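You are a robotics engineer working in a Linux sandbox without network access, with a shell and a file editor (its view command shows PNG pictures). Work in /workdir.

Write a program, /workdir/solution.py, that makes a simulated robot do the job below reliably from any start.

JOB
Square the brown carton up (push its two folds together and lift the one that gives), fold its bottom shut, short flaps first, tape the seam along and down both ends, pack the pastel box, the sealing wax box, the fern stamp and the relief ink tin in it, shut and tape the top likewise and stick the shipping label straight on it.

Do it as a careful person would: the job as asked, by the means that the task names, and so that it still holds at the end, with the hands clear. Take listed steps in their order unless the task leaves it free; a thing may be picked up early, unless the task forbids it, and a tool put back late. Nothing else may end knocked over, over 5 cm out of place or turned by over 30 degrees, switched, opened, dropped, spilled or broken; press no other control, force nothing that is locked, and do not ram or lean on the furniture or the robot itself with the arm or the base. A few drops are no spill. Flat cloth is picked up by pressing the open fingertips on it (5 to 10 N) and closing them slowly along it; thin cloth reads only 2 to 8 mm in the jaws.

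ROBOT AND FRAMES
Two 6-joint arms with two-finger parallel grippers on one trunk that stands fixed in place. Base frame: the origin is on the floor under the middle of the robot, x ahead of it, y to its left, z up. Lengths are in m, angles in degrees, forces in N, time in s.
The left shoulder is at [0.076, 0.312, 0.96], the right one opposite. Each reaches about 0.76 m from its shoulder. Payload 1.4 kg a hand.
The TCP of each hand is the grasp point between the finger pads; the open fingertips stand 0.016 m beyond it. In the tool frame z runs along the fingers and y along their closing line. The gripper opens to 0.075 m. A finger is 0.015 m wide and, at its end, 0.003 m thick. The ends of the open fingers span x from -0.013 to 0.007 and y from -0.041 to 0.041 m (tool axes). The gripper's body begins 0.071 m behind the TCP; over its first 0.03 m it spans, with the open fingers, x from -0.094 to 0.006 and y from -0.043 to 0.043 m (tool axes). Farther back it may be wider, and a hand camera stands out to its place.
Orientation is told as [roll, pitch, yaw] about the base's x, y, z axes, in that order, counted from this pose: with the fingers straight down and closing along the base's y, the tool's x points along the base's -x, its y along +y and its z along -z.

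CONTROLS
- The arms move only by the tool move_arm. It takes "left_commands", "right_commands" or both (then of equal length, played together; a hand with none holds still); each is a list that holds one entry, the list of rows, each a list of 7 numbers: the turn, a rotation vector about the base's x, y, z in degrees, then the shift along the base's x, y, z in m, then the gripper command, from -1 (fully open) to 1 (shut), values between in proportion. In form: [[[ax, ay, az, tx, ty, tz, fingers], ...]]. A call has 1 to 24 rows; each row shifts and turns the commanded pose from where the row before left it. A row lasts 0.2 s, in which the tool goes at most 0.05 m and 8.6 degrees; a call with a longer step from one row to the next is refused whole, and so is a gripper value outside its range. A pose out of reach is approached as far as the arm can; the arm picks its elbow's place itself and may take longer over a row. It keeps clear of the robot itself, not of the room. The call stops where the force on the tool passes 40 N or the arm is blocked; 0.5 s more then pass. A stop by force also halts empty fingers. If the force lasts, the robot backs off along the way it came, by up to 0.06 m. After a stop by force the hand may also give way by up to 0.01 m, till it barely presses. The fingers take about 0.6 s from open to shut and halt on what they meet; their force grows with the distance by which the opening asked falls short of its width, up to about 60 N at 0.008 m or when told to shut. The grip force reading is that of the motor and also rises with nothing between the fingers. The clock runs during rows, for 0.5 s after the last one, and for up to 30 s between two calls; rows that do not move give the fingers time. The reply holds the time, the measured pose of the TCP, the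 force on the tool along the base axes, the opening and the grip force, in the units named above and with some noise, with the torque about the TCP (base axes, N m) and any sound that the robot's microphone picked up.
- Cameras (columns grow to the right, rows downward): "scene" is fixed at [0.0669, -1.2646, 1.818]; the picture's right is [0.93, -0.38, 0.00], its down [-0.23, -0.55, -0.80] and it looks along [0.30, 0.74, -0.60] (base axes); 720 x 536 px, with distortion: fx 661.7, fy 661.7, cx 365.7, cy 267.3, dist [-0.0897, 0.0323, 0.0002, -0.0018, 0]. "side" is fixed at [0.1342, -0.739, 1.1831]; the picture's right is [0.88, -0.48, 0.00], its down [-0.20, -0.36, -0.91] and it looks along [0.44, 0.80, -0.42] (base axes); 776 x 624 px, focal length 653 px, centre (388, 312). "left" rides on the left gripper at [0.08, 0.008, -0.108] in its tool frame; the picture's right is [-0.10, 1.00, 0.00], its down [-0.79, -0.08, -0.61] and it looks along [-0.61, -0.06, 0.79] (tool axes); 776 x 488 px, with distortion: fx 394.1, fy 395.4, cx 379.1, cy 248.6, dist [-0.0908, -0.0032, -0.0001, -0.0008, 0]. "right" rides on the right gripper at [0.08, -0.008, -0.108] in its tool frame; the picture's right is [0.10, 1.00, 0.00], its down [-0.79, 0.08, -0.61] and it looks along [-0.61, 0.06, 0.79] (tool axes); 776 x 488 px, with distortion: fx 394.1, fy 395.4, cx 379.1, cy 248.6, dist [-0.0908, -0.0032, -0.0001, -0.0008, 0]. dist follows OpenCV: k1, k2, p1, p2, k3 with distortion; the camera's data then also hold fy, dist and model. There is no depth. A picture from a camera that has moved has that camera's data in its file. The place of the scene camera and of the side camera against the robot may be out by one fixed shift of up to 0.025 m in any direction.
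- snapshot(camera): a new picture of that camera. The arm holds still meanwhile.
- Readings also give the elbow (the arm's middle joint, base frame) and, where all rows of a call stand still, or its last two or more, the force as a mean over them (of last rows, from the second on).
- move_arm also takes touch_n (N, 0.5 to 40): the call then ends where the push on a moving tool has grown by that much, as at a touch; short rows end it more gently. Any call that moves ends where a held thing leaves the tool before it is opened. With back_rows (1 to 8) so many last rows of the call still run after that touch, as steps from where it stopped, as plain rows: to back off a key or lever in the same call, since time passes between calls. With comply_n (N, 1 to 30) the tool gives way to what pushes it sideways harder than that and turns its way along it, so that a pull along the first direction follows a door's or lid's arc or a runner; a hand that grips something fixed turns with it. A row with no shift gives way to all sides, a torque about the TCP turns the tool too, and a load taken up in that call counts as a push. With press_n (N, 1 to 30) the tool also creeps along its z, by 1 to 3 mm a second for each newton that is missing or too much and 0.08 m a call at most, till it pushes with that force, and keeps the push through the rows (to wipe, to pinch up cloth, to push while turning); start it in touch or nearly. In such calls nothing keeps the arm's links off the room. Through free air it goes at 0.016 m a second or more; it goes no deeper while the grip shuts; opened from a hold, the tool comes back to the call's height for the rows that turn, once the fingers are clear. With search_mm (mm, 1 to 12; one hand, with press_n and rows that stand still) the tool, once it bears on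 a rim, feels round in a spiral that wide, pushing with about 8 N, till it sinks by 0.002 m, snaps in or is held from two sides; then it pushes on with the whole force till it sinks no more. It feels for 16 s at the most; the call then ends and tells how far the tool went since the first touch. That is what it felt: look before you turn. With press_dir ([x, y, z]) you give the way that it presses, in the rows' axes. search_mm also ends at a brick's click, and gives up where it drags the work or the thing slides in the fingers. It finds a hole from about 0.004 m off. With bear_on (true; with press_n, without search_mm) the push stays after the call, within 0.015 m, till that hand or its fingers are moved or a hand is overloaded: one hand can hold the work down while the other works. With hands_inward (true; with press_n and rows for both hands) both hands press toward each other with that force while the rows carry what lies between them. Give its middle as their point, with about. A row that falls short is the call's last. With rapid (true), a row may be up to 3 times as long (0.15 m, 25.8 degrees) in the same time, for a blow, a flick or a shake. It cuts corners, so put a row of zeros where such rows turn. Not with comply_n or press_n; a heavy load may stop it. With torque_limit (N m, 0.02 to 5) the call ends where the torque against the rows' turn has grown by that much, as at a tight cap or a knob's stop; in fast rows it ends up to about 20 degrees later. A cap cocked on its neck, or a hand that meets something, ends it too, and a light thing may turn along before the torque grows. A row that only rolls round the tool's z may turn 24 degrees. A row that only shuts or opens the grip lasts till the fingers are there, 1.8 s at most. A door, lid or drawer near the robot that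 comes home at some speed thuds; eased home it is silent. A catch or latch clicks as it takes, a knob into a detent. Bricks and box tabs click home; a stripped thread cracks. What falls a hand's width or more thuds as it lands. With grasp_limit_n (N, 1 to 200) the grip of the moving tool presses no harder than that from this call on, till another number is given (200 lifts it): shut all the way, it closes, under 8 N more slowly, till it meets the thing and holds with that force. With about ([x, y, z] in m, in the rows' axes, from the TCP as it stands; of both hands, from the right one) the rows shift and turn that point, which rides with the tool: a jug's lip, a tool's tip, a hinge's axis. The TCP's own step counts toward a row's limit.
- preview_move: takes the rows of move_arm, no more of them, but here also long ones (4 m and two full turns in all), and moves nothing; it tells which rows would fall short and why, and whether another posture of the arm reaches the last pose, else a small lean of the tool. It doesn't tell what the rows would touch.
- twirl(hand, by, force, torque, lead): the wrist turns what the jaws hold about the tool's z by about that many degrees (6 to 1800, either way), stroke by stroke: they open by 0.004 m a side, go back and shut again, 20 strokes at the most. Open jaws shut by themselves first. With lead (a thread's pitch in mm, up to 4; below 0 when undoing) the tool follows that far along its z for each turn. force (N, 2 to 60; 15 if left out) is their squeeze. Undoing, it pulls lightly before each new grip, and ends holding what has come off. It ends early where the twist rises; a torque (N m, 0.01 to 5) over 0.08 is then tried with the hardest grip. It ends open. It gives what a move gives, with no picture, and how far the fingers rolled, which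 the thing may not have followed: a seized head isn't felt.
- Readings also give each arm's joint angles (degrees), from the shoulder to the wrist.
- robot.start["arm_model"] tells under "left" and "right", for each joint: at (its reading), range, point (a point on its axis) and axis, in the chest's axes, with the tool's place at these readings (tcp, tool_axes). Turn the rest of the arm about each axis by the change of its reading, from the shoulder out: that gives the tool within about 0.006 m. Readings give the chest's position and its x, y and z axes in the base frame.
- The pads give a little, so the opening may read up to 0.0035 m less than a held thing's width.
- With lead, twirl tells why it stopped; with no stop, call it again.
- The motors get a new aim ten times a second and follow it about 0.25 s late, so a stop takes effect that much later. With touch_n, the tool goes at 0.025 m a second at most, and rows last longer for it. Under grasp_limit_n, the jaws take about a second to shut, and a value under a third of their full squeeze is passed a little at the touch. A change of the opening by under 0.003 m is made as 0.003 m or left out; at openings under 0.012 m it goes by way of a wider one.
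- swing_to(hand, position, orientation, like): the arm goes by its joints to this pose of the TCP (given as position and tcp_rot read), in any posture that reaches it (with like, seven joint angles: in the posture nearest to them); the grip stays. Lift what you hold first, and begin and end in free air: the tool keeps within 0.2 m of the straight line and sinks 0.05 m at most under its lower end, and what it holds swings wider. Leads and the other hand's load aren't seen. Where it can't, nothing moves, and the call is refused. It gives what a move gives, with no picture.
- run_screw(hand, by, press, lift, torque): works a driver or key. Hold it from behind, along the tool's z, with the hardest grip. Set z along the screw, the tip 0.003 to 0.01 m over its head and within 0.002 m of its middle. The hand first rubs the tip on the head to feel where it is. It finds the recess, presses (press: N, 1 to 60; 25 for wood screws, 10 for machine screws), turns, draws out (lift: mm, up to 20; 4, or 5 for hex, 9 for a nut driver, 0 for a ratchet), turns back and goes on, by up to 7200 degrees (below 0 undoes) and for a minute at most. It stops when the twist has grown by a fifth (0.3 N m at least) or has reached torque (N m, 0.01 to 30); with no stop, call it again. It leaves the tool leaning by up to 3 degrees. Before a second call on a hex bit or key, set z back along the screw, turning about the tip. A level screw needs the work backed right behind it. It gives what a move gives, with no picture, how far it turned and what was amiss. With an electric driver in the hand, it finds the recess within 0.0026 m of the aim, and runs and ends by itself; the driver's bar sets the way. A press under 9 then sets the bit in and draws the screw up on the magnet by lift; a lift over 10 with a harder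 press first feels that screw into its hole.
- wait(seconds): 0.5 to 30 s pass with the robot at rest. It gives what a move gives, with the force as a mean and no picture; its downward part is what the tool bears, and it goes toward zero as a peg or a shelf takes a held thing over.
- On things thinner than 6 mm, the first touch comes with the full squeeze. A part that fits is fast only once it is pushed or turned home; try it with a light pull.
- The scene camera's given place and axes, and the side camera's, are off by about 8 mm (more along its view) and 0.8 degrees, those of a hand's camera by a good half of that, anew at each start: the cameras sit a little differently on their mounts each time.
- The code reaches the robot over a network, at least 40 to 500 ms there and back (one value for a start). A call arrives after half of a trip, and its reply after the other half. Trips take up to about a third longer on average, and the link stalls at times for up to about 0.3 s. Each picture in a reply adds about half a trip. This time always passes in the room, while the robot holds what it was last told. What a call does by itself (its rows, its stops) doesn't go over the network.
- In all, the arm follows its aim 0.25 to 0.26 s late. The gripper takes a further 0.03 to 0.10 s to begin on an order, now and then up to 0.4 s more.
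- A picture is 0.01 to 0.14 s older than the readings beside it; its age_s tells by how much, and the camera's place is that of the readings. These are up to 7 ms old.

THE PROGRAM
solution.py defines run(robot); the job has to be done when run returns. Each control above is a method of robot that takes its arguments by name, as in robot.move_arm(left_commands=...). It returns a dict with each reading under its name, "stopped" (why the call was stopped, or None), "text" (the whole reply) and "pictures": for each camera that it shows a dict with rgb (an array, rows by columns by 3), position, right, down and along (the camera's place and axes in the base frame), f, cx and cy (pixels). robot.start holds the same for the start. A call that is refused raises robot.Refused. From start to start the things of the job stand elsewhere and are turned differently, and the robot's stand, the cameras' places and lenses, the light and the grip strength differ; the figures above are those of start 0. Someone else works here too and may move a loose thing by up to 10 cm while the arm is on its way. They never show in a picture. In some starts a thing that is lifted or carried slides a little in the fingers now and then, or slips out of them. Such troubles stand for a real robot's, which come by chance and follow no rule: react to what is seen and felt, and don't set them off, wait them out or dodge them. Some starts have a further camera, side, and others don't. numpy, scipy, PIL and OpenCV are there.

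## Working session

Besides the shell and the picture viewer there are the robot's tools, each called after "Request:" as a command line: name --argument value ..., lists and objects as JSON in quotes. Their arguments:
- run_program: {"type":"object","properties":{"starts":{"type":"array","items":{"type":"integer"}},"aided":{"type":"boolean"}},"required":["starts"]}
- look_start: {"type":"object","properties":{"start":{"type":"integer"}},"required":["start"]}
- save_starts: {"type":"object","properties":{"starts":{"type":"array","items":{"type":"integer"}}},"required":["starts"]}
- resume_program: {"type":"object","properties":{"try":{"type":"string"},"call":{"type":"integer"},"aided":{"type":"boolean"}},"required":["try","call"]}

Start 0 reads:
t: 0.0
left_position: [0.2453, 0.483, 0.989]
left_tcp_rot: [0.3, -0.1, 0.2]
left_wrist_force: [-0.2, -0.1, 0.3]
left_ft_torque: [0.02, -0.01, 0.0]
left_grip_width: 0.075
left_grasp_force: 0.0
left_joint angles: [-38.6, 4.4, 0.0, 98.0, 77.4, 90.1, -38.3]
left_elbow: [0.092, 0.325, 1.223]
right_position: [0.2661, -0.0584, 0.9768]
right_tcp_rot: [0.7, -0.1, 0.1]
right_wrist_force: [-0.8, 0.3, 0.0]
right_ft_torque: [0.01, 0.0, 0.02]
right_grip_width: 0.075
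right_grasp_force: 0.1
right_joint angles: [43.8, 16.2, 0.0, 86.7, 76.6, 89.6, 43.7]
right_elbow: [0.127, -0.2349, 1.214]
chest position: [0.0001, -0.0001, 0.9601]
chest axes: [[1.0, -0.0004, 0.0], [0.0004, 1.0, 0.0], [0.0, 0.0, 1.0]]
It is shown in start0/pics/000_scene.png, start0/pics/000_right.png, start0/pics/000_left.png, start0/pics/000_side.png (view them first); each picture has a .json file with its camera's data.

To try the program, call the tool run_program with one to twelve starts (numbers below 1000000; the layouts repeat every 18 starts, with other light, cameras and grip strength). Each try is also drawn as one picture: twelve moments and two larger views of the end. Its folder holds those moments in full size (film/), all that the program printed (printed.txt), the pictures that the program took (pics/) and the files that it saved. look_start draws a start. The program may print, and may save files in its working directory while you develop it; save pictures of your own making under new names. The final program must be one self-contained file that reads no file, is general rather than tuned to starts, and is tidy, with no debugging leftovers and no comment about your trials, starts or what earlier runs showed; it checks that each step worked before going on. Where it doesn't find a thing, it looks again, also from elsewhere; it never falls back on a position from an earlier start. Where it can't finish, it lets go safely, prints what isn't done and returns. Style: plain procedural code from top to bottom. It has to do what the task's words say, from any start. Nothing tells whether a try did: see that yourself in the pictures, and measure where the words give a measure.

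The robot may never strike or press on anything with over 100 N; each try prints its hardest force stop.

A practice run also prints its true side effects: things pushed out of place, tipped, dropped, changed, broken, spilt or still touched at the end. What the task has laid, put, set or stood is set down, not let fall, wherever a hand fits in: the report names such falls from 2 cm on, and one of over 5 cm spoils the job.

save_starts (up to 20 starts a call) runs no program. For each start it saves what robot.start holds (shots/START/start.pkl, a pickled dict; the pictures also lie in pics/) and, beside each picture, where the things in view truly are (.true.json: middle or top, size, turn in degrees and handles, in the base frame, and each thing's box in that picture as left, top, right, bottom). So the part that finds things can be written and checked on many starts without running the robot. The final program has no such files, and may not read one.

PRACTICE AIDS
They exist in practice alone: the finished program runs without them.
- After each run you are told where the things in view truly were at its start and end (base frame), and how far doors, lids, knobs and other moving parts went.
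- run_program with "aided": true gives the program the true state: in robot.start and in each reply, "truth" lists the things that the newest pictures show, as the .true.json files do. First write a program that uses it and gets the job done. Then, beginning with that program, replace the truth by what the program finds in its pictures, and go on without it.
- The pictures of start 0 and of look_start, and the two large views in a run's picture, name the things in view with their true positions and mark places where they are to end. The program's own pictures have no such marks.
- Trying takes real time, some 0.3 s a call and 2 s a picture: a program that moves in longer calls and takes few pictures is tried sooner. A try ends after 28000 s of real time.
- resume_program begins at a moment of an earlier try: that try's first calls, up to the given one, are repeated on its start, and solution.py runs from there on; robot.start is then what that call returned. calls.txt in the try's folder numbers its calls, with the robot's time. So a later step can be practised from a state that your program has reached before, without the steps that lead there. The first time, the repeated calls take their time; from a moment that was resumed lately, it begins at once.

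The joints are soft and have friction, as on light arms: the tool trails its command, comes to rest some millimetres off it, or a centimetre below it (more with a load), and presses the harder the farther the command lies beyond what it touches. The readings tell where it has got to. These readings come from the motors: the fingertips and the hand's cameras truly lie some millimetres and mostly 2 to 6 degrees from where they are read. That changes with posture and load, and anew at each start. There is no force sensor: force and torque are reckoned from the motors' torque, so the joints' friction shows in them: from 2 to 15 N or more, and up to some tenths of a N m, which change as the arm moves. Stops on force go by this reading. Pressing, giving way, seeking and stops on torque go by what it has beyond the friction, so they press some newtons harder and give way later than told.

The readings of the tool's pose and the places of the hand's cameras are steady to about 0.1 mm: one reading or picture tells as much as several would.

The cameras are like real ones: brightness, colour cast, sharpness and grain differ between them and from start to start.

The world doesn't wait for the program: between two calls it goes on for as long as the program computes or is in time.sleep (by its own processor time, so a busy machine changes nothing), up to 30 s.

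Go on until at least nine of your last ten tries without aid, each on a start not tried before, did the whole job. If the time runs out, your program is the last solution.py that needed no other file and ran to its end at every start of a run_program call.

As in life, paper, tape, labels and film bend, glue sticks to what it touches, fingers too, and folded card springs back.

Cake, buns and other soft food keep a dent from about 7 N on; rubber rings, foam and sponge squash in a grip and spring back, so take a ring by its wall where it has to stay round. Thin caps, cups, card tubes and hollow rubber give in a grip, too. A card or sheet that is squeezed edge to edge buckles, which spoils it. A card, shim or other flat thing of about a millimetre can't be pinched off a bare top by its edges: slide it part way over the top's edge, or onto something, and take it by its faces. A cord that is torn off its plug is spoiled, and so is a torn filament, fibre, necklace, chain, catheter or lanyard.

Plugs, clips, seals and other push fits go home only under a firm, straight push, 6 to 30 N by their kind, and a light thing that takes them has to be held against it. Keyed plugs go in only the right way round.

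```bash
cd /workdir; ls -laR . | head -50; cat start0/pics/*.json; nproc; free -g; python3 -c "import cv2, scipy, numpy; print(cv2.__version__, scipy.__version__, numpy.__version__)"; pip list 2>/dev/null
```

```text
.:
total 16
drwxr-xr-x  4 agent agent 4096 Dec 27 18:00 .
drwxr-xr-x 22 root  root  4096 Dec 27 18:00 ..
drwxr-xr-x  2 agent agent 4096 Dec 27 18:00 pics
drwxr-xr-x  3 agent agent 4096 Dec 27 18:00 start0

./pics:
total 8
drwxr-xr-x 2 agent agent 4096 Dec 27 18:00 .
drwxr-xr-x 4 agent agent 4096 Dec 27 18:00 ..

./start0:
total 12
drwxr-xr-x 3 agent agent 4096 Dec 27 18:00 .
drwxr-xr-x 4 agent agent 4096 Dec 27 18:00 ..
drwxr-xr-x 2 agent agent 4096 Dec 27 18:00 pics

./start0/pics:
total 2424
drwxr-xr-x 2 agent agent   4096 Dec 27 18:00 .
drwxr-xr-x 3 agent agent   4096 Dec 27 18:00 ..
-rw-r--r-- 1 agent agent    280 Jan  1  1970 000_left.json
-rw-r--r-- 1 agent agent 537952 Jan  1  1970 000_left.png
-rw-r--r-- 1 agent agent    280 Jan  1  1970 000_right.json
-rw-r--r-- 1 agent agent 508543 Jan  1  1970 000_right.png
-rw-r--r-- 1 agent agent    276 Jan  1  1970 000_scene.json
-rw-r--r-- 1 agent agent 621367 Jan  1  1970 000_scene.png
-rw-r--r-- 1 agent agent    198 Jan  1  1970 000_side.json
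-rw-r--r-- 1 agent agent 779259 Jan  1  1970 000_side.png
{"position": [0.1648, 0.4907, 1.0956], "right": [0.0927, 0.9956, 0.0046], "down": [0.7861, -0.0761, 0.6134], "along": [0.6111, -0.0532, -0.7898], "f": 394.1, "cx": 379.1, "cy": 248.6, "fy": 395.4, "dist": [-0.0908, -0.0032, -0.0001, -0.0008, 0], "model": "radial", "age_s": 0.031}{"position": [0.1854, -0.0681, 1.0851], "right": [-0.1003, 0.9949, 0.0113], "down": [0.7859, 0.0722, 0.6141], "along": [0.6102, 0.0705, -0.7891], "f": 394.1, "cx": 379.1, "cy": 248.6, "fy": 395.4, "dist": [-0.0908, -0.0032, -0.0001, -0.0008, 0], "model": "radial", "age_s": 0.042}{"position": [0.0669, -1.2646, 1.818], "right": [0.9263, -0.3769, 0.0], "down": [-0.225, -0.5528, -0.8024], "along": [0.3024, 0.7432, -0.5968], "f": 661.7, "cx": 365.7, "cy": 267.3, "fy": 661.7, "dist": [-0.0897, 0.0323, 0.0002, -0.0018, 0], "model": "radial", "age_s": 0.086}{"position": [0.1342, -0.739, 1.1831], "right": [0.8779, -0.4788, 0.0], "down": [-0.1989, -0.3648, -0.9096], "along": [0.4355, 0.7986, -0.4155], "f": 653.3, "cx": 388.0, "cy": 312.0, "age_s": 0.083}2
               total        used        free      shared  buff/cache   available
Mem:               3           0           3           0           0           3
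Swap:              0           0           0
4.12.0 1.16.1 2.3.5
```

View /workdir/start0/pics/000_scene.png

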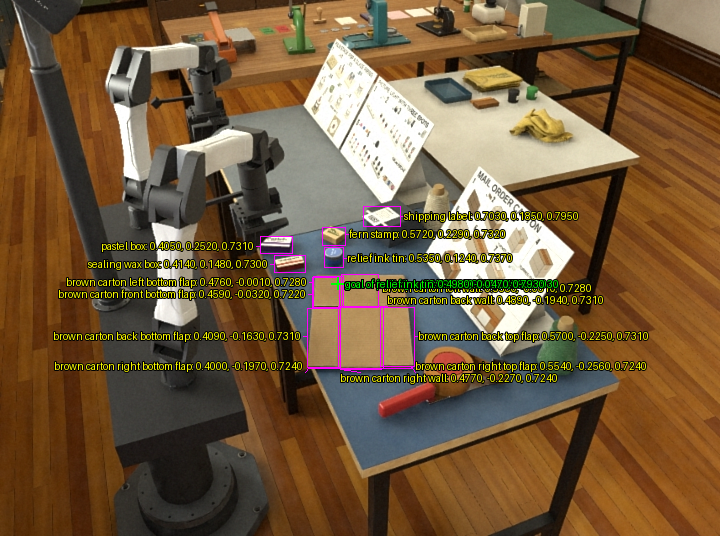

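View /workdir/start0/pics/000_side.png

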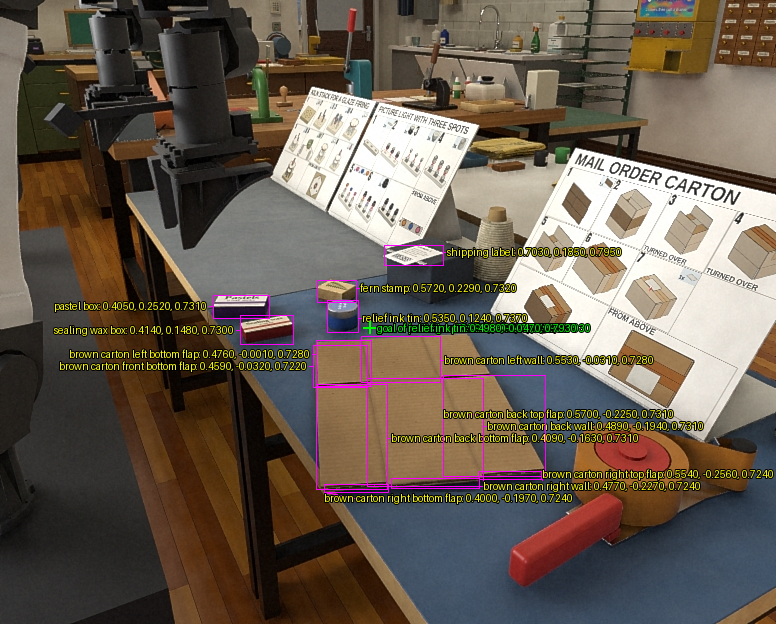

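View /workdir/start0/pics/000_left.png

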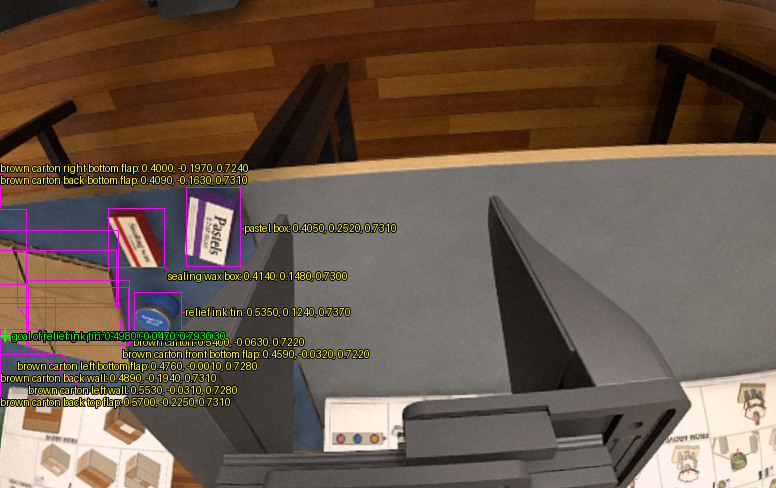

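View /workdir/start0/pics/000_right.png

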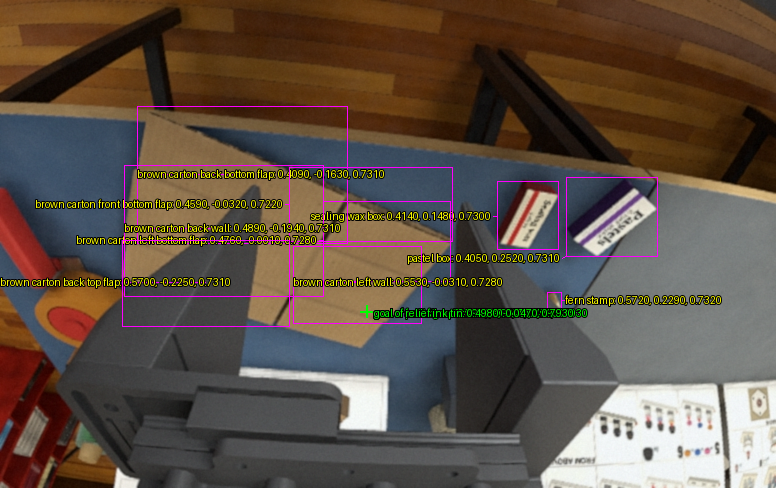

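Request:
save_starts --starts '[0,1,2,3,4,5,6,7,8,9,10,11,12,13,14,15,16,17]'

```text
shots/0: start.pkl, pics/000_scene.true.json, pics/000_right.true.json, pics/000_left.true.json, pics/000_side.true.json
shots/1: start.pkl, pics/000_scene.true.json, pics/000_right.true.json, pics/000_left.true.json, pics/000_side.true.json
shots/2: start.pkl, pics/000_scene.true.json, pics/000_right.true.json, pics/000_left.true.json, pics/000_side.true.json
shots/3: start.pkl, pics/000_scene.true.json, pics/000_right.true.json, pics/000_left.true.json, pics/000_side.true.json
shots/4: start.pkl, pics/000_scene.true.json, pics/000_right.true.json, pics/000_left.true.json, pics/000_side.true.json
shots/5: start.pkl, pics/000_scene.true.json, pics/000_right.true.json, pics/000_left.true.json, pics/000_side.true.json
shots/6: start.pkl, pics/000_scene.true.json, pics/000_right.true.json, pics/000_left.true.json, pics/000_side.true.json
shots/7: start.pkl, pics/000_scene.true.json, pics/000_right.true.json, pics/000_left.true.json, pics/000_side.true.json
shots/8: start.pkl, pics/000_scene.true.json, pics/000_right.true.json, pics/000_left.true.json, pics/000_side.true.json
shots/9: start.pkl, pics/000_scene.true.json, pics/000_right.true.json, pics/000_left.true.json, pics/000_side.true.json
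shots/10: start.pkl, pics/000_scene.true.json, pics/000_right.true.json, pics/000_left.true.json, pics/000_side.true.json
shots/11: start.pkl, pics/000_scene.true.json, pics/000_right.true.json, pics/000_left.true.json, pics/000_side.true.json
shots/12: start.pkl, pics/000_scene.true.json, pics/000_right.true.json, pics/000_left.true.json, pics/000_side.true.json
shots/13: start.pkl, pics/000_scene.true.json, pics/000_right.true.json, pics/000_left.true.json, pics/000_side.true.json
shots/14: start.pkl, pics/000_scene.true.json, pics/000_right.true.json, pics/000_left.true.json, pics/000_side.true.json
shots/15: start.pkl, pics/000_scene.true.json, pics/000_right.true.json, pics/000_left.true.json, pics/000_side.true.json
shots/16: start.pkl, pics/000_scene.true.json, pics/000_right.true.json, pics/000_left.true.json, pics/000_side.true.json
shots/17: start.pkl, pics/000_scene.true.json, pics/000_right.true.json, pics/000_left.true.json, pics/000_side.true.json
```

```bash
cd /workdir; ls -la shots/0 shots/0/pics; cat shots/0/pics/000_scene.true.json; python3 -c "
import pickle
d=pickle.load(open('shots/0/start.pkl','rb'))
for k,v in d.items():
    if k=='pictures':
        for c,p in v.items(): print(c,{a:(b.shape if a=='rgb' else b) for a,b in p.items()})
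    else: print(k,repr(v))
"
```

```text
shots/0:
total 4788
drwxr-xr-x  3 agent agent    4096 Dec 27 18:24 .
drwxr-xr-x 20 agent agent    4096 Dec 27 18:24 ..
drwxr-xr-x  2 agent agent    4096 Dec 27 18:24 pics
-rw-r--r--  1 agent agent 4887905 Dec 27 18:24 start.pkl

shots/0/pics:
total 2472
drwxr-xr-x 2 agent agent   4096 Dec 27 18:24 .
drwxr-xr-x 3 agent agent   4096 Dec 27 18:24 ..
-rw-r--r-- 1 agent agent    280 Jan  1  1970 000_left.json
-rw-r--r-- 1 agent agent 547402 Jan  1  1970 000_left.png
-rw-r--r-- 1 agent agent   3248 Jan  1  1970 000_left.true.json
-rw-r--r-- 1 agent agent    280 Jan  1  1970 000_right.json
-rw-r--r-- 1 agent agent 522255 Jan  1  1970 000_right.png
-rw-r--r-- 1 agent agent   3196 Jan  1  1970 000_right.true.json
-rw-r--r-- 1 agent agent    276 Jan  1  1970 000_scene.json
-rw-r--r-- 1 agent agent 626662 Jan  1  1970 000_scene.png
-rw-r--r-- 1 agent agent   3341 Jan  1  1970 000_scene.true.json
-rw-r--r-- 1 agent agent    198 Jan  1  1970 000_side.json
-rw-r--r-- 1 agent agent 788532 Jan  1  1970 000_side.png
-rw-r--r-- 1 agent agent   3341 Jan  1  1970 000_side.true.json
{"time_s": 0.0, "things": [{"name": "brown carton", "centre": [0.54, -0.063, 0.722], "size": [0.21, 0.101, 0.004], "yaw": -111.0, "tilt": 0, "foot_top_z": [0.72, 0.723]}, {"name": "pastel box", "centre": [0.405, 0.252, 0.731], "size": [0.085, 0.048, 0.022], "yaw": -26.0, "tilt": 0, "foot_top_z": [0.72, 0.742], "box": [260, 236, 292, 253]}, {"name": "brown carton inside", "top": [0.498, -0.047, 0.793], "size": [0.198, 0.128], "yaw": -111.0}, {"name": "sealing wax box", "centre": [0.414, 0.148, 0.73], "size": [0.075, 0.036, 0.02], "yaw": -4.0, "tilt": 0, "foot_top_z": [0.72, 0.74], "box": [274, 255, 305, 272]}, {"name": "fern stamp", "centre": [0.572, 0.229, 0.732], "size":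 [0.044, 0.056, 0.024], "yaw": -149.0, "tilt": 0, "foot_top_z": [0.72, 0.744], "box": [322, 227, 345, 245]}, {"name": "relief ink tin", "centre": [0.535, 0.124, 0.737], "size": [0.05, 0.05, 0.035], "yaw": 62.0, "tilt": 0, "foot_top_z": [0.72, 0.755], "box": [324, 247, 343, 267]}, {"name": "shipping label", "centre": [0.703, 0.185, 0.795], "size": [0.06, 0.09, 0.0], "yaw": -78.0, "tilt": 0, "foot_top_z": [0.794, 0.796], "box": [363, 206, 400, 226]}, {"name": "brown carton back bottom flap", "centre": [0.409, -0.163, 0.731], "handles": [[0.371, -0.185, 0.731]], "moves": "turns", "axis": [-0.36, -0.93, 0.0], "pivot": [0.442, -0.176, 0.731], "now": 0.0, "shut_open": [90.0, 0.0], "box": [307, 308, 340, 367]}, {"name": "brown carton front bottom flap", "centre": [0.459, -0.032, 0.722], "handles": [[0.446, 0.009, 0.722]], "moves": "turns", "axis": [0.36, 0.93, 0.0], "pivot": [0.493, -0.045, 0.722], "now": 0.0, "shut_open": [90.0, 0.0], "box": [312, 277, 339, 308]}, {"name": "brown carton right bottom flap", "centre": [0.4, -0.197, 0.724], "handles": [[0.383, -0.166, 0.723]], "moves": "turns", "axis": [0.36, 0.93, -0.03], "pivot": [0.433, -0.21, 0.724], "now": -0.0, "shut_open": [90.0, 0.0], "box": [309, 367, 338, 368]}, {"name": "brown carton left bottom flap", "centre": [0.476, -0.001, 0.728], "handles": [[0.442, -0.012, 0.729]], "moves": "turns", "axis": [-0.36, -0.93, 0.03], "pivot": [0.509, -0.014, 0.728], "now": 0.0, "shut_open": [90.0, 0.0], "box": [313, 276, 343, 307]}, {"name": "brown carton back wall", "centre": [0.489, -0.194, 0.731], "moves": "turns", "axis": [-0.93, 0.36, 0.0], "pivot": [0.452, -0.292, 0.729], "now": 178.0, "shut_open": [90.0, 0.0], "box": [338, 306, 383, 368]}, {"name": "brown carton right wall", "centre": [0.477, -0.227, 0.724], "moves": "turns",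 "axis": [-0.93, 0.36, 0.0], "pivot": [0.502, -0.161, 0.723], "now": 2.0, "shut_open": [90.0, 0.0], "box": [340, 368, 381, 369]}, {"name": "brown carton left wall", "centre": [0.553, -0.031, 0.728], "moves": "turns", "axis": [-0.93, 0.36, 0.0], "pivot": [0.527, -0.096, 0.729], "now": 2.0, "shut_open": [90.0, 0.0], "box": [341, 274, 378, 307]}, {"name": "brown carton back top flap", "centre": [0.57, -0.225, 0.731], "handles": [[0.595, -0.235, 0.731]], "moves": "turns", "axis": [0.36, 0.93, 0.0], "pivot": [0.537, -0.212, 0.731], "now": 0.0, "shut_open": [90.0, 0.0], "box": [380, 307, 414, 366]}, {"name": "brown carton right top flap", "centre": [0.554, -0.256, 0.724], "handles": [[0.579, -0.266, 0.724]], "moves": "turns", "axis": [-0.36, -0.93, 0.03], "pivot": [0.52, -0.244, 0.724], "now": -0.0, "shut_open": [90.0, 0.0], "box": [383, 366, 411, 368]}]}stopped None
text 't: 0.0\nleft_position: [0.2453, 0.483, 0.989]\nleft_tcp_rot: [0.3, -0.1, 0.2]\nleft_wrist_force: [-0.2, -0.1, 0.3]\nleft_ft_torque: [0.02, -0.01, 0.0]\nleft_grip_width: 0.075\nleft_grasp_force: 0.0\nleft_joint angles: [-38.6, 4.4, 0.0, 98.0, 77.4, 90.1, -38.3]\nleft_elbow: [0.092, 0.325, 1.223]\nright_position: [0.2661, -0.0584, 0.9768]\nright_tcp_rot: [0.7, -0.1, 0.1]\nright_wrist_force: [-0.8, 0.3, 0.0]\nright_ft_torque: [0.01, 0.0, 0.02]\nright_grip_width: 0.075\nright_grasp_force: 0.1\nright_joint angles: [43.8, 16.2, 0.0, 86.7, 76.6, 89.6, 43.7]\nright_elbow: [0.127, -0.2349, 1.214]\nchest position: [0.0001, -0.0001, 0.9601]\nchest axes: [[1.0, -0.0004, 0.0], [0.0004, 1.0, 0.0], [0.0, 0.0, 1.0]]'
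t 0.0
left_position [0.2453, 0.483, 0.989]
left_tcp_rot [0.3, -0.1, 0.2]
left_wrist_force [-0.2, -0.1, 0.3]
left_ft_torque [0.02, -0.01, 0.0]
left_grip_width 0.075
left_grasp_force 0.0
left_joint angles [-38.6, 4.4, 0.0, 98.0, 77.4, 90.1, -38.3]
left_elbow [0.092, 0.325, 1.223]
right_position [0.2661, -0.0584, 0.9768]
right_tcp_rot [0.7, -0.1, 0.1]
right_wrist_force [-0.8, 0.3, 0.0]
right_ft_torque [0.01, 0.0, 0.02]
right_grip_width 0.075
right_grasp_force 0.1
right_joint angles [43.8, 16.2, 0.0, 86.7, 76.6, 89.6, 43.7]
right_elbow [0.127, -0.2349, 1.214]
chest position [0.0001, -0.0001, 0.9601]
chest axes [[1.0, -0.0004, 0.0], [0.0004, 1.0, 0.0], [0.0, 0.0, 1.0]]
scene {'position': array([ 0.0669, -1.2646,  1.818 ]), 'right': array([ 0.9263, -0.3769,  0.    ]), 'down': array([-0.225 , -0.5528, -0.8024]), 'along': array([ 0.3024,  0.7432, -0.5968]), 'f': 661.7, 'cx': 365.7, 'cy': 267.3, 'fy': 661.7, 'dist': array([-0.0897,  0.0323,  0.0002, -0.0018,  0.    ]), 'model': 'radial', 'age_s': 0.086, 'rgb': (536, 720, 3)}
right {'position': array([ 0.1854, -0.0681,  1.0851]), 'right': array([-0.1003,  0.9949,  0.0113]), 'down': array([0.7859, 0.0722, 0.6141]), 'along': array([ 0.6102,  0.0705, -0.7891]), 'f': 394.1, 'cx': 379.1, 'cy': 248.6, 'fy': 395.4, 'dist': array([-0.0908, -0.0032, -0.0001, -0.0008,  0.    ]), 'model': 'radial', 'age_s': 0.042, 'rgb': (488, 776, 3)}
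left {'position': array([0.1648, 0.4907, 1.0956]), 'right': array([0.0927, 0.9956, 0.0046]), 'down': array([ 0.7861, -0.0761,  0.6134]), 'along': array([ 0.6111, -0.0532, -0.7898]), 'f': 394.1, 'cx': 379.1, 'cy': 248.6, 'fy': 395.4, 'dist': array([-0.0908, -0.0032, -0.0001, -0.0008,  0.    ]), 'model': 'radial', 'age_s': 0.031, 'rgb': (488, 776, 3)}
side {'position': array([ 0.1342, -0.739 ,  1.1831]), 'right': array([ 0.8779, -0.4788,  0.    ]), 'down': array([-0.1989, -0.3648, -0.9096]), 'along': array([ 0.4355,  0.7986, -0.4155]), 'f': 653.3, 'cx': 388.0, 'cy': 312.0, 'age_s': 0.083, 'rgb': (624, 776, 3)}
arm_model {'left': {'at': [-38.59, 4.4, 0.0, 97.98, 77.39, 90.14, -38.32], 'range': [[-148.0, 173.0], [-88.0, 118.0], [0.0, 0.0], [2.0, 175.0], [-88.0, 88.0], [2.0, 178.0], [-118.0, 118.0]], 'point': [[0.06, 0.3, -0.0409], [0.0756, 0.3125, 0.0], [0.0756, 0.3125, 0.0], [0.0915, 0.3251, 0.2632], [0.2886, 0.4824, 0.2693], [0.3197, 0.5072, 0.1955], [0.2889, 0.4827, 0.16]], 'axis': [[0.0, 0.0, -1.0], [-0.6237, 0.7817, 0.0], [0.0, 0.0, 0.0], [-0.6237, 0.7817, 0.0], [-0.6237, 0.7817, 0.0], [0.7817, 0.6237, 0.0041], [-0.0017, -0.0044, 1.0]], 'slides': [False, False, False, False, False, False, False], 'tcp': [0.2451, 0.4831, 0.0289], 'tool_axes': [[-1.0, -0.0047, -0.0017], [-0.0047, 1.0, 0.0044], [0.0017, 0.0044, -1.0]]}, 'right': {'at': [43.81, 16.19, 0.0, 86.71, 76.59, 89.55, 43.66], 'range': [[-148.0, 173.0], [-88.0, 118.0], [0.0, 0.0], [2.0, 175.0], [-88.0, 88.0], [2.0, 178.0], [-118.0, 118.0]], 'point': [[0.06, -0.3, -0.0409], [0.0744, -0.2861, 0.0], [0.0744, -0.2861, 0.0], [0.1275, -0.2352, 0.2535], [0.3095, -0.0606, 0.2573], [0.3385, -0.0328, 0.1837], [0.3101, -0.0597, 0.148]], 'axis': [[0.0, 0.0, 1.0], [-0.6923, 0.7217, 0.0], [0.0, 0.0, 0.0], [-0.6923, 0.7217, 0.0],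 [-0.6923, 0.7217, 0.0], [-0.7216, -0.6922, -0.0089], [0.001, 0.0118, -0.9999]], 'slides': [False, False, False, False, False, False, False], 'tcp': [0.2662, -0.0583, 0.017], 'tool_axes': [[-1.0, -0.0026, -0.001], [-0.0026, 0.9999, 0.0118], [0.001, 0.0118, -0.9999]]}}
```

```bash
cd /workdir; mkdir -p dev view; cat > dev/sheet.py <<'E'
import sys, cv2, numpy as np
def sheet(files, out, cols=3, scale=1.0, crop=None, label=True):
    ims=[]
    for f in files:
        im=cv2.imread(f) if isinstance(f,str) else f
        if crop: im=im[crop[1]:crop[3],crop[0]:crop[2]]
        im=cv2.resize(im,None,fx=scale,fy=scale,interpolation=cv2.INTER_AREA if scale<1 else cv2.INTER_CUBIC)
        if label and isinstance(f,str): cv2.putText(im,'/'.join(f.split('/')[-3:]).replace('pics/',''),(4,14),0,0.45,(0,255,255),1)
        ims.append(im)
    h=max(i.shape[0] for i in ims); w=max(i.shape[1] for i in ims)
    rows=(len(ims)+cols-1)//cols
    S=np.zeros((rows*h,cols*w,3),np.uint8)
    for k,im in enumerate(ims):
        r,c=divmod(k,cols); S[r*h:r*h+im.shape[0],c*w:c*w+im.shape[1]]=im
    cv2.imwrite(out,S)
if __name__=='__main__':
    import argparse
    a=argparse.ArgumentParser(); a.add_argument('files',nargs='+'); a.add_argument('-o',default='/workdir/view/s.jpg'); a.add_argument('-c',type=int,default=3); a.add_argument('-s',type=float,default=1); a.add_argument('--crop',type=int,nargs=4)
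    a=a.parse_args(); sheet(a.files,a.o,a.c,a.s,a.crop)
E
python3 dev/sheet.py shots/0/pics/000_side.png --crop 470 130 776 460 -s 3.5 -c 1 -o view/a.png
python3 dev/sheet.py $(for i in 0 1 2 3 4 5 6 7 8; do echo shots/$i/pics/000_scene.png; done) -s 0.8 -o view/b.jpg
python3 dev/sheet.py $(for i in 9 10 11 12 13 14 15 16 17; do echo shots/$i/pics/000_scene.png; done) -s 0.8 -o view/c.jpg
python3 - <<'E'
import json,pickle
for i in range(18):
    d=pickle.load(open(f'shots/{i}/start.pkl','rb'))
    T={}
    for c in d['pictures']:
        for t in json.load(open(f'shots/{i}/pics/000_{c}.true.json'))['things']: T[t['name']]=t
    print(i,list(d['pictures']),d['chest position'],d['left_position'],d['right_position'],d['pictures']['scene']['position'])
    for n,t in T.items():
        if 'size' in t: print('    ',n,t.get('centre',t.get('top')),t['size'],t['yaw'])
E
```

```text
0 ['scene', 'right', 'left', 'side'] [0.0001, -0.0001, 0.9601] [0.2453, 0.483, 0.989] [0.2661, -0.0584, 0.9768] [ 0.0669 -1.2646  1.818 ]
     brown carton [0.54, -0.063, 0.722] [0.21, 0.101, 0.004] -111.0
     pastel box [0.405, 0.252, 0.731] [0.085, 0.048, 0.022] -26.0
     brown carton inside [0.498, -0.047, 0.793] [0.198, 0.128] -111.0
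     sealing wax box [0.414, 0.148, 0.73] [0.075, 0.036, 0.02] -4.0
     fern stamp [0.572, 0.229, 0.732] [0.044, 0.056, 0.024] -149.0
     relief ink tin [0.535, 0.124, 0.737] [0.05, 0.05, 0.035] 62.0
     shipping label [0.703, 0.185, 0.795] [0.06, 0.09, 0.0] -78.0
1 ['scene', 'right', 'left', 'side'] [0.0, 0.0001, 0.96] [0.3704, 0.1428, 0.9369] [0.2988, -0.1494, 0.993] [-0.161  -1.2292  1.8236]
     brown carton [0.414, -0.113, 0.722] [0.21, 0.101, 0.004] -71.0
     pastel box [0.323, 0.197, 0.731] [0.085, 0.048, 0.022] 119.0
     brown carton inside [0.372, -0.128, 0.793] [0.198, 0.128] -71.0
     sealing wax box [0.35, 0.089, 0.73] [0.075, 0.036, 0.02] 68.0
     fern stamp [0.433, 0.186, 0.732] [0.044, 0.056, 0.024] -158.0
     relief ink tin [0.449, 0.107, 0.737] [0.05, 0.05, 0.035] -83.0
     shipping label [0.572, 0.153, 0.795] [0.06, 0.09, 0.0] -117.0
     label feeder [0.606, 0.136, 0.757] [0.12, 0.118, 0.075] -117.0
2 ['scene', 'right', 'left', 'side'] [-0.0, -0.0001, 0.9601] [0.292, 0.4079, 0.9746] [0.3179, -0.2342, 0.9978] [ 0.2955 -0.8165  1.3602]
     brown carton [0.47, -0.221, 0.722] [0.21, 0.101, 0.004] -73.0
     pastel box [0.46, 0.016, 0.731] [0.085, 0.048, 0.022] -102.0
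     brown carton inside [0.428, -0.234, 0.793] [0.198, 0.128] -73.0
     sealing wax box [0.575, -0.017, 0.73] [0.075, 0.036, 0.02] 123.0
     fern stamp [0.59, 0.076, 0.732] [0.044, 0.056, 0.024] 62.0
     relief ink tin [0.707, -0.158, 0.737] [0.05, 0.05, 0.035] 98.0
     shipping label [0.672, 0.034, 0.795] [0.06, 0.09, 0.0] -95.0
3 ['scene', 'right', 'left', 'side'] [0.0001, 0.0, 0.9599] [0.382, 0.4473, 0.931] [0.3227, -0.2277, 0.9777] [ 0.154  -0.8147  1.3833]
     brown carton [0.488, -0.261, 0.722] [0.21, 0.101, 0.004] -93.0
     pastel box [0.567, -0.066, 0.731] [0.085, 0.048, 0.022] -58.0
     brown carton inside [0.443, -0.258, 0.793] [0.198, 0.128] -93.0
     sealing wax box [0.445, -0.05, 0.73] [0.075, 0.036, 0.02] -168.0
     fern stamp [0.546, 0.064, 0.732] [0.044, 0.056, 0.024] -73.0
     relief ink tin [0.717, -0.138, 0.737] [0.05, 0.05, 0.035] 14.0
     shipping label [0.702, -0.001, 0.795] [0.06, 0.09, 0.0] -103.0
4 ['scene', 'right', 'left', 'side'] [0.0, 0.0, 0.9602] [0.3154, 0.109, 0.9746] [0.3039, -0.1368, 0.9687] [ 0.0362 -0.7222  1.3671]
     brown carton [0.368, -0.153, 0.722] [0.21, 0.101, 0.004] -93.0
     pastel box [0.257, 0.189, 0.731] [0.085, 0.048, 0.022] -87.0
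     brown carton inside [0.324, -0.15, 0.793] [0.198, 0.128] -93.0
     sealing wax box [0.43, 0.189, 0.73] [0.075, 0.036, 0.02] 39.0
     fern stamp [0.311, 0.091, 0.732] [0.044, 0.056, 0.024] 36.0
     relief ink tin [0.406, 0.066, 0.737] [0.05, 0.05, 0.035] 120.0
     shipping label [0.543, 0.07, 0.795] [0.06, 0.09, 0.0] -75.0
5 ['scene', 'right', 'left', 'side'] [-0.0, -0.0001, 0.96] [0.3276, 0.2192, 0.9941] [0.3282, -0.069, 0.9369] [ 0.7904 -0.3588  1.4631]
     brown carton [0.385, -0.046, 0.722] [0.21, 0.101, 0.004] -63.0
     pastel box [0.332, 0.282, 0.731] [0.085, 0.048, 0.022] 164.0
     brown carton inside [0.346, -0.067, 0.793] [0.198, 0.128] -63.0
     sealing wax box [0.413, 0.158, 0.73] [0.075, 0.036, 0.02] -97.0
     fern stamp [0.436, 0.252, 0.732] [0.044, 0.056, 0.024] 176.0
     relief ink tin [0.506, 0.143, 0.737] [0.05, 0.05, 0.035] -107.0
     shipping label [0.585, 0.188, 0.795] [0.06, 0.09, 0.0] -85.0
6 ['scene', 'right', 'left', 'side'] [0.0, 0.0, 0.9601] [0.3546, 0.1809, 0.9366] [0.3823, -0.1828, 0.9359] [ 0.2851 -0.7638  1.2966]
     brown carton [0.35, -0.126, 0.722] [0.21, 0.101, 0.004] -85.0
     pastel box [0.328, 0.237, 0.731] [0.085, 0.048, 0.022] 166.0
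     brown carton inside [0.305, -0.13, 0.793] [0.198, 0.128] -85.0
     sealing wax box [0.432, 0.056, 0.73] [0.075, 0.036, 0.02] -89.0
     fern stamp [0.44, 0.165, 0.732] [0.044, 0.056, 0.024] 106.0
     relief ink tin [0.355, 0.038, 0.737] [0.05, 0.05, 0.035] -140.0
     shipping label [0.581, 0.16, 0.795] [0.06, 0.09, 0.0] -86.0
7 ['scene', 'right', 'left', 'side'] [0.0, 0.0001, 0.9602] [0.3554, 0.1713, 0.9365] [0.3134, -0.1158, 0.9783] [ 0.1772 -0.9853  1.5786]
     brown carton [0.517, -0.143, 0.722] [0.21, 0.101, 0.004] -123.0
     pastel box [0.418, 0.09, 0.731] [0.085, 0.048, 0.022] -46.0
     brown carton inside [0.48, -0.118, 0.793] [0.198, 0.128] -123.0
     sealing wax box [0.546, 0.081, 0.73] [0.075, 0.036, 0.02] 8.0
     fern stamp [0.49, 0.197, 0.732] [0.044, 0.056, 0.024] -137.0
     relief ink tin [0.366, 0.192, 0.737] [0.05, 0.05, 0.035] -38.0
     shipping label [0.637, 0.083, 0.795] [0.06, 0.09, 0.0] -78.0
8 ['scene', 'right', 'left', 'side'] [-0.0001, -0.0001, 0.96] [0.3119, 0.5472, 0.9378] [0.3192, -0.0965, 0.9367] [ 1.0693 -0.3151  1.3968]
     brown carton [0.467, -0.087, 0.722] [0.21, 0.101, 0.004] -63.0
     pastel box [0.403, 0.261, 0.731] [0.085, 0.048, 0.022] 157.0
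     brown carton inside [0.427, -0.107, 0.793] [0.198, 0.128] -63.0
     sealing wax box [0.498, 0.176, 0.73] [0.075, 0.036, 0.02] -103.0
     fern stamp [0.547, 0.285, 0.732] [0.044, 0.056, 0.024] -41.0
     relief ink tin [0.343, 0.122, 0.737] [0.05, 0.05, 0.035] 9.0
     shipping label [0.618, 0.148, 0.795] [0.06, 0.09, 0.0] -92.0
9 ['scene', 'right', 'left', 'side'] [0.0, 0.0003, 0.9599] [0.2828, 0.429, 0.9543] [0.3138, -0.2395, 0.9834] [0.847  0.3848 1.534 ]
     brown carton [0.3, -0.177, 0.722] [0.21, 0.101, 0.004] -76.0
     pastel box [0.278, 0.121, 0.731] [0.085, 0.048, 0.022] -163.0
     brown carton inside [0.256, -0.188, 0.793] [0.198, 0.128] -76.0
     sealing wax box [0.373, 0.152, 0.73] [0.075, 0.036, 0.02] 88.0
     fern stamp [0.444, 0.014, 0.732] [0.044, 0.056, 0.024] -23.0
     relief ink tin [0.354, 0.032, 0.737] [0.05, 0.05, 0.035] -22.0
     shipping label [0.558, 0.068, 0.795] [0.06, 0.09, 0.0] -95.0
10 ['scene', 'right', 'left', 'side'] [-0.0001, -0.0001, 0.96] [0.3722, 0.1464, 0.9377] [0.367, -0.1478, 0.9366] [ 0.2506 -0.7429  1.3923]
     brown carton [0.48, -0.115, 0.722] [0.21, 0.101, 0.004] -85.0
     pastel box [0.336, 0.211, 0.731] [0.085, 0.048, 0.022] 66.0
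     brown carton inside [0.435, -0.118, 0.793] [0.198, 0.128] -85.0
     sealing wax box [0.331, 0.057, 0.73] [0.075, 0.036, 0.02] -16.0
     fern stamp [0.503, 0.115, 0.732] [0.044, 0.056, 0.024] 88.0
     relief ink tin [0.415, 0.107, 0.737] [0.05, 0.05, 0.035] -91.0
     shipping label [0.593, 0.151, 0.795] [0.06, 0.09, 0.0] -115.0
11 ['scene', 'right', 'left', 'side'] [-0.0001, 0.0002, 0.9599] [0.2703, 0.4546, 1.0141] [0.3011, -0.1439, 0.9798] [ 7.0000e-04 -6.8060e-01  1.3433e+00]
     brown carton [0.335, -0.116, 0.722] [0.21, 0.101, 0.004] -71.0
     pastel box [0.259, 0.16, 0.731] [0.085, 0.048, 0.022] -81.0
     brown carton inside [0.293, -0.13, 0.793] [0.198, 0.128] -71.0
     sealing wax box [0.442, 0.176, 0.73] [0.075, 0.036, 0.02] 179.0
     fern stamp [0.441, 0.078, 0.732] [0.044, 0.056, 0.024] 97.0
     relief ink tin [0.255, 0.062, 0.737] [0.05, 0.05, 0.035] 93.0
     shipping label [0.526, 0.093, 0.795] [0.06, 0.09, 0.0] -90.0
12 ['scene', 'right', 'left', 'side'] [-0.0001, -0.0001, 0.96] [0.2806, 0.4332, 0.9693] [0.2817, -0.179, 1.0009] [ 0.0979 -0.9771  1.6295]
     brown carton [0.517, -0.155, 0.722] [0.21, 0.101, 0.004] -92.0
     pastel box [0.363, 0.127, 0.731] [0.085, 0.048, 0.022] -79.0
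     brown carton inside [0.473, -0.153, 0.793] [0.198, 0.128] -92.0
     sealing wax box [0.326, -0.002, 0.73] [0.075, 0.036, 0.02] -115.0
     fern stamp [0.446, 0.085, 0.732] [0.044, 0.056, 0.024] -144.0
     relief ink tin [0.331, -0.098, 0.737] [0.05, 0.05, 0.035] -53.0
     shipping label [0.537, 0.045, 0.795] [0.06, 0.09, 0.0] -81.0
13 ['scene', 'right', 'left', 'side'] [0.0001, 0.0001, 0.9598] [0.2631, 0.4642, 0.9697] [0.3189, -0.0995, 0.9373] [0.6299 0.739  1.3963]
     brown carton [0.483, -0.11, 0.722] [0.21, 0.101, 0.004] -142.0
     pastel box [0.566, 0.185, 0.731] [0.085, 0.048, 0.022] -98.0
     brown carton inside [0.455, -0.076, 0.793] [0.198, 0.128] -142.0
     sealing wax box [0.429, 0.13, 0.73] [0.075, 0.036, 0.02] 164.0
     fern stamp [0.644, 0.111, 0.732] [0.044, 0.056, 0.024] 32.0
     relief ink tin [0.563, 0.044, 0.737] [0.05, 0.05, 0.035] 6.0
     shipping label [0.672, 0.01, 0.795] [0.06, 0.09, 0.0] -135.0
14 ['scene', 'right', 'left', 'side'] [0.0001, -0.0001, 0.9599] [0.3886, 0.2597, 0.9354] [0.2667, -0.0698, 0.9771] [ 0.1498 -0.8648  1.6355]
     brown carton [0.495, -0.063, 0.722] [0.21, 0.101, 0.004] -86.0
     pastel box [0.354, 0.289, 0.731] [0.085, 0.048, 0.022] -89.0
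     brown carton inside [0.45, -0.066, 0.793] [0.198, 0.128] -86.0
     sealing wax box [0.439, 0.196, 0.73] [0.075, 0.036, 0.02] -154.0
     fern stamp [0.425, 0.296, 0.732] [0.044, 0.056, 0.024] 71.0
     relief ink tin [0.554, 0.13, 0.737] [0.05, 0.05, 0.035] -79.0
     shipping label [0.638, 0.176, 0.795] [0.06, 0.09, 0.0] -87.0
     label feeder [0.676, 0.178, 0.757] [0.12, 0.118, 0.075] -87.0
15 ['scene', 'right', 'left', 'side'] [0.0001, 0.0, 0.96] [0.3202, 0.1035, 0.9842] [0.294, -0.1582, 0.9913] [ 0.0221 -0.584   1.4004]
     brown carton [0.441, -0.167, 0.722] [0.21, 0.101, 0.004] -108.0
     pastel box [0.305, 0.122, 0.731] [0.085, 0.048, 0.022] -93.0
     brown carton inside [0.398, -0.154, 0.793] [0.198, 0.128] -108.0
     sealing wax box [0.306, 0.044, 0.73] [0.075, 0.036, 0.02] 2.0
     fern stamp [0.411, 0.14, 0.732] [0.044, 0.056, 0.024] -95.0
     relief ink tin [0.304, -0.03, 0.737] [0.05, 0.05, 0.035] -106.0
     shipping label [0.519, 0.109, 0.795] [0.06, 0.09, 0.0] -97.0
     label feeder [0.557, 0.104, 0.757] [0.12, 0.118, 0.075] -97.0
16 ['scene', 'right', 'left', 'side'] [-0.0, -0.0001, 0.96] [0.3598, 0.4796, 0.9353] [0.296, -0.1539, 1.0184] [ 0.0453 -1.0345  1.5772]
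     brown carton [0.412, -0.166, 0.722] [0.21, 0.101, 0.004] -81.0
     pastel box [0.335, 0.123, 0.731] [0.085, 0.048, 0.022] -16.0
     brown carton inside [0.368, -0.173, 0.793] [0.198, 0.128] -81.0
     sealing wax box [0.26, 0.02, 0.73] [0.075, 0.036, 0.02] -70.0
     fern stamp [0.44, 0.143, 0.732] [0.044, 0.056, 0.024] -149.0
     relief ink tin [0.364, 0.0, 0.737] [0.05, 0.05, 0.035] -28.0
     shipping label [0.522, 0.069, 0.795] [0.06, 0.09, 0.0] -83.0
17 ['scene', 'right', 'left', 'side'] [-0.0, 0.0002, 0.96] [0.3051, 0.1412, 0.9965] [0.3131, -0.116, 0.968] [0.4738 0.5919 1.3673]
     brown carton [0.363, -0.081, 0.722] [0.21, 0.101, 0.004] -136.0
     pastel box [0.423, 0.172, 0.731] [0.085, 0.048, 0.022] 30.0
     brown carton inside [0.332, -0.049, 0.793] [0.198, 0.128] -136.0
     sealing wax box [0.547, 0.087, 0.73] [0.075, 0.036, 0.02] 74.0
     fern stamp [0.56, -0.103, 0.732] [0.044, 0.056, 0.024] -99.0
     relief ink tin [0.464, 0.035, 0.737] [0.05, 0.05, 0.035] -41.0
     shipping label [0.615, 0.007, 0.795] [0.06, 0.09, 0.0] -125.0
```

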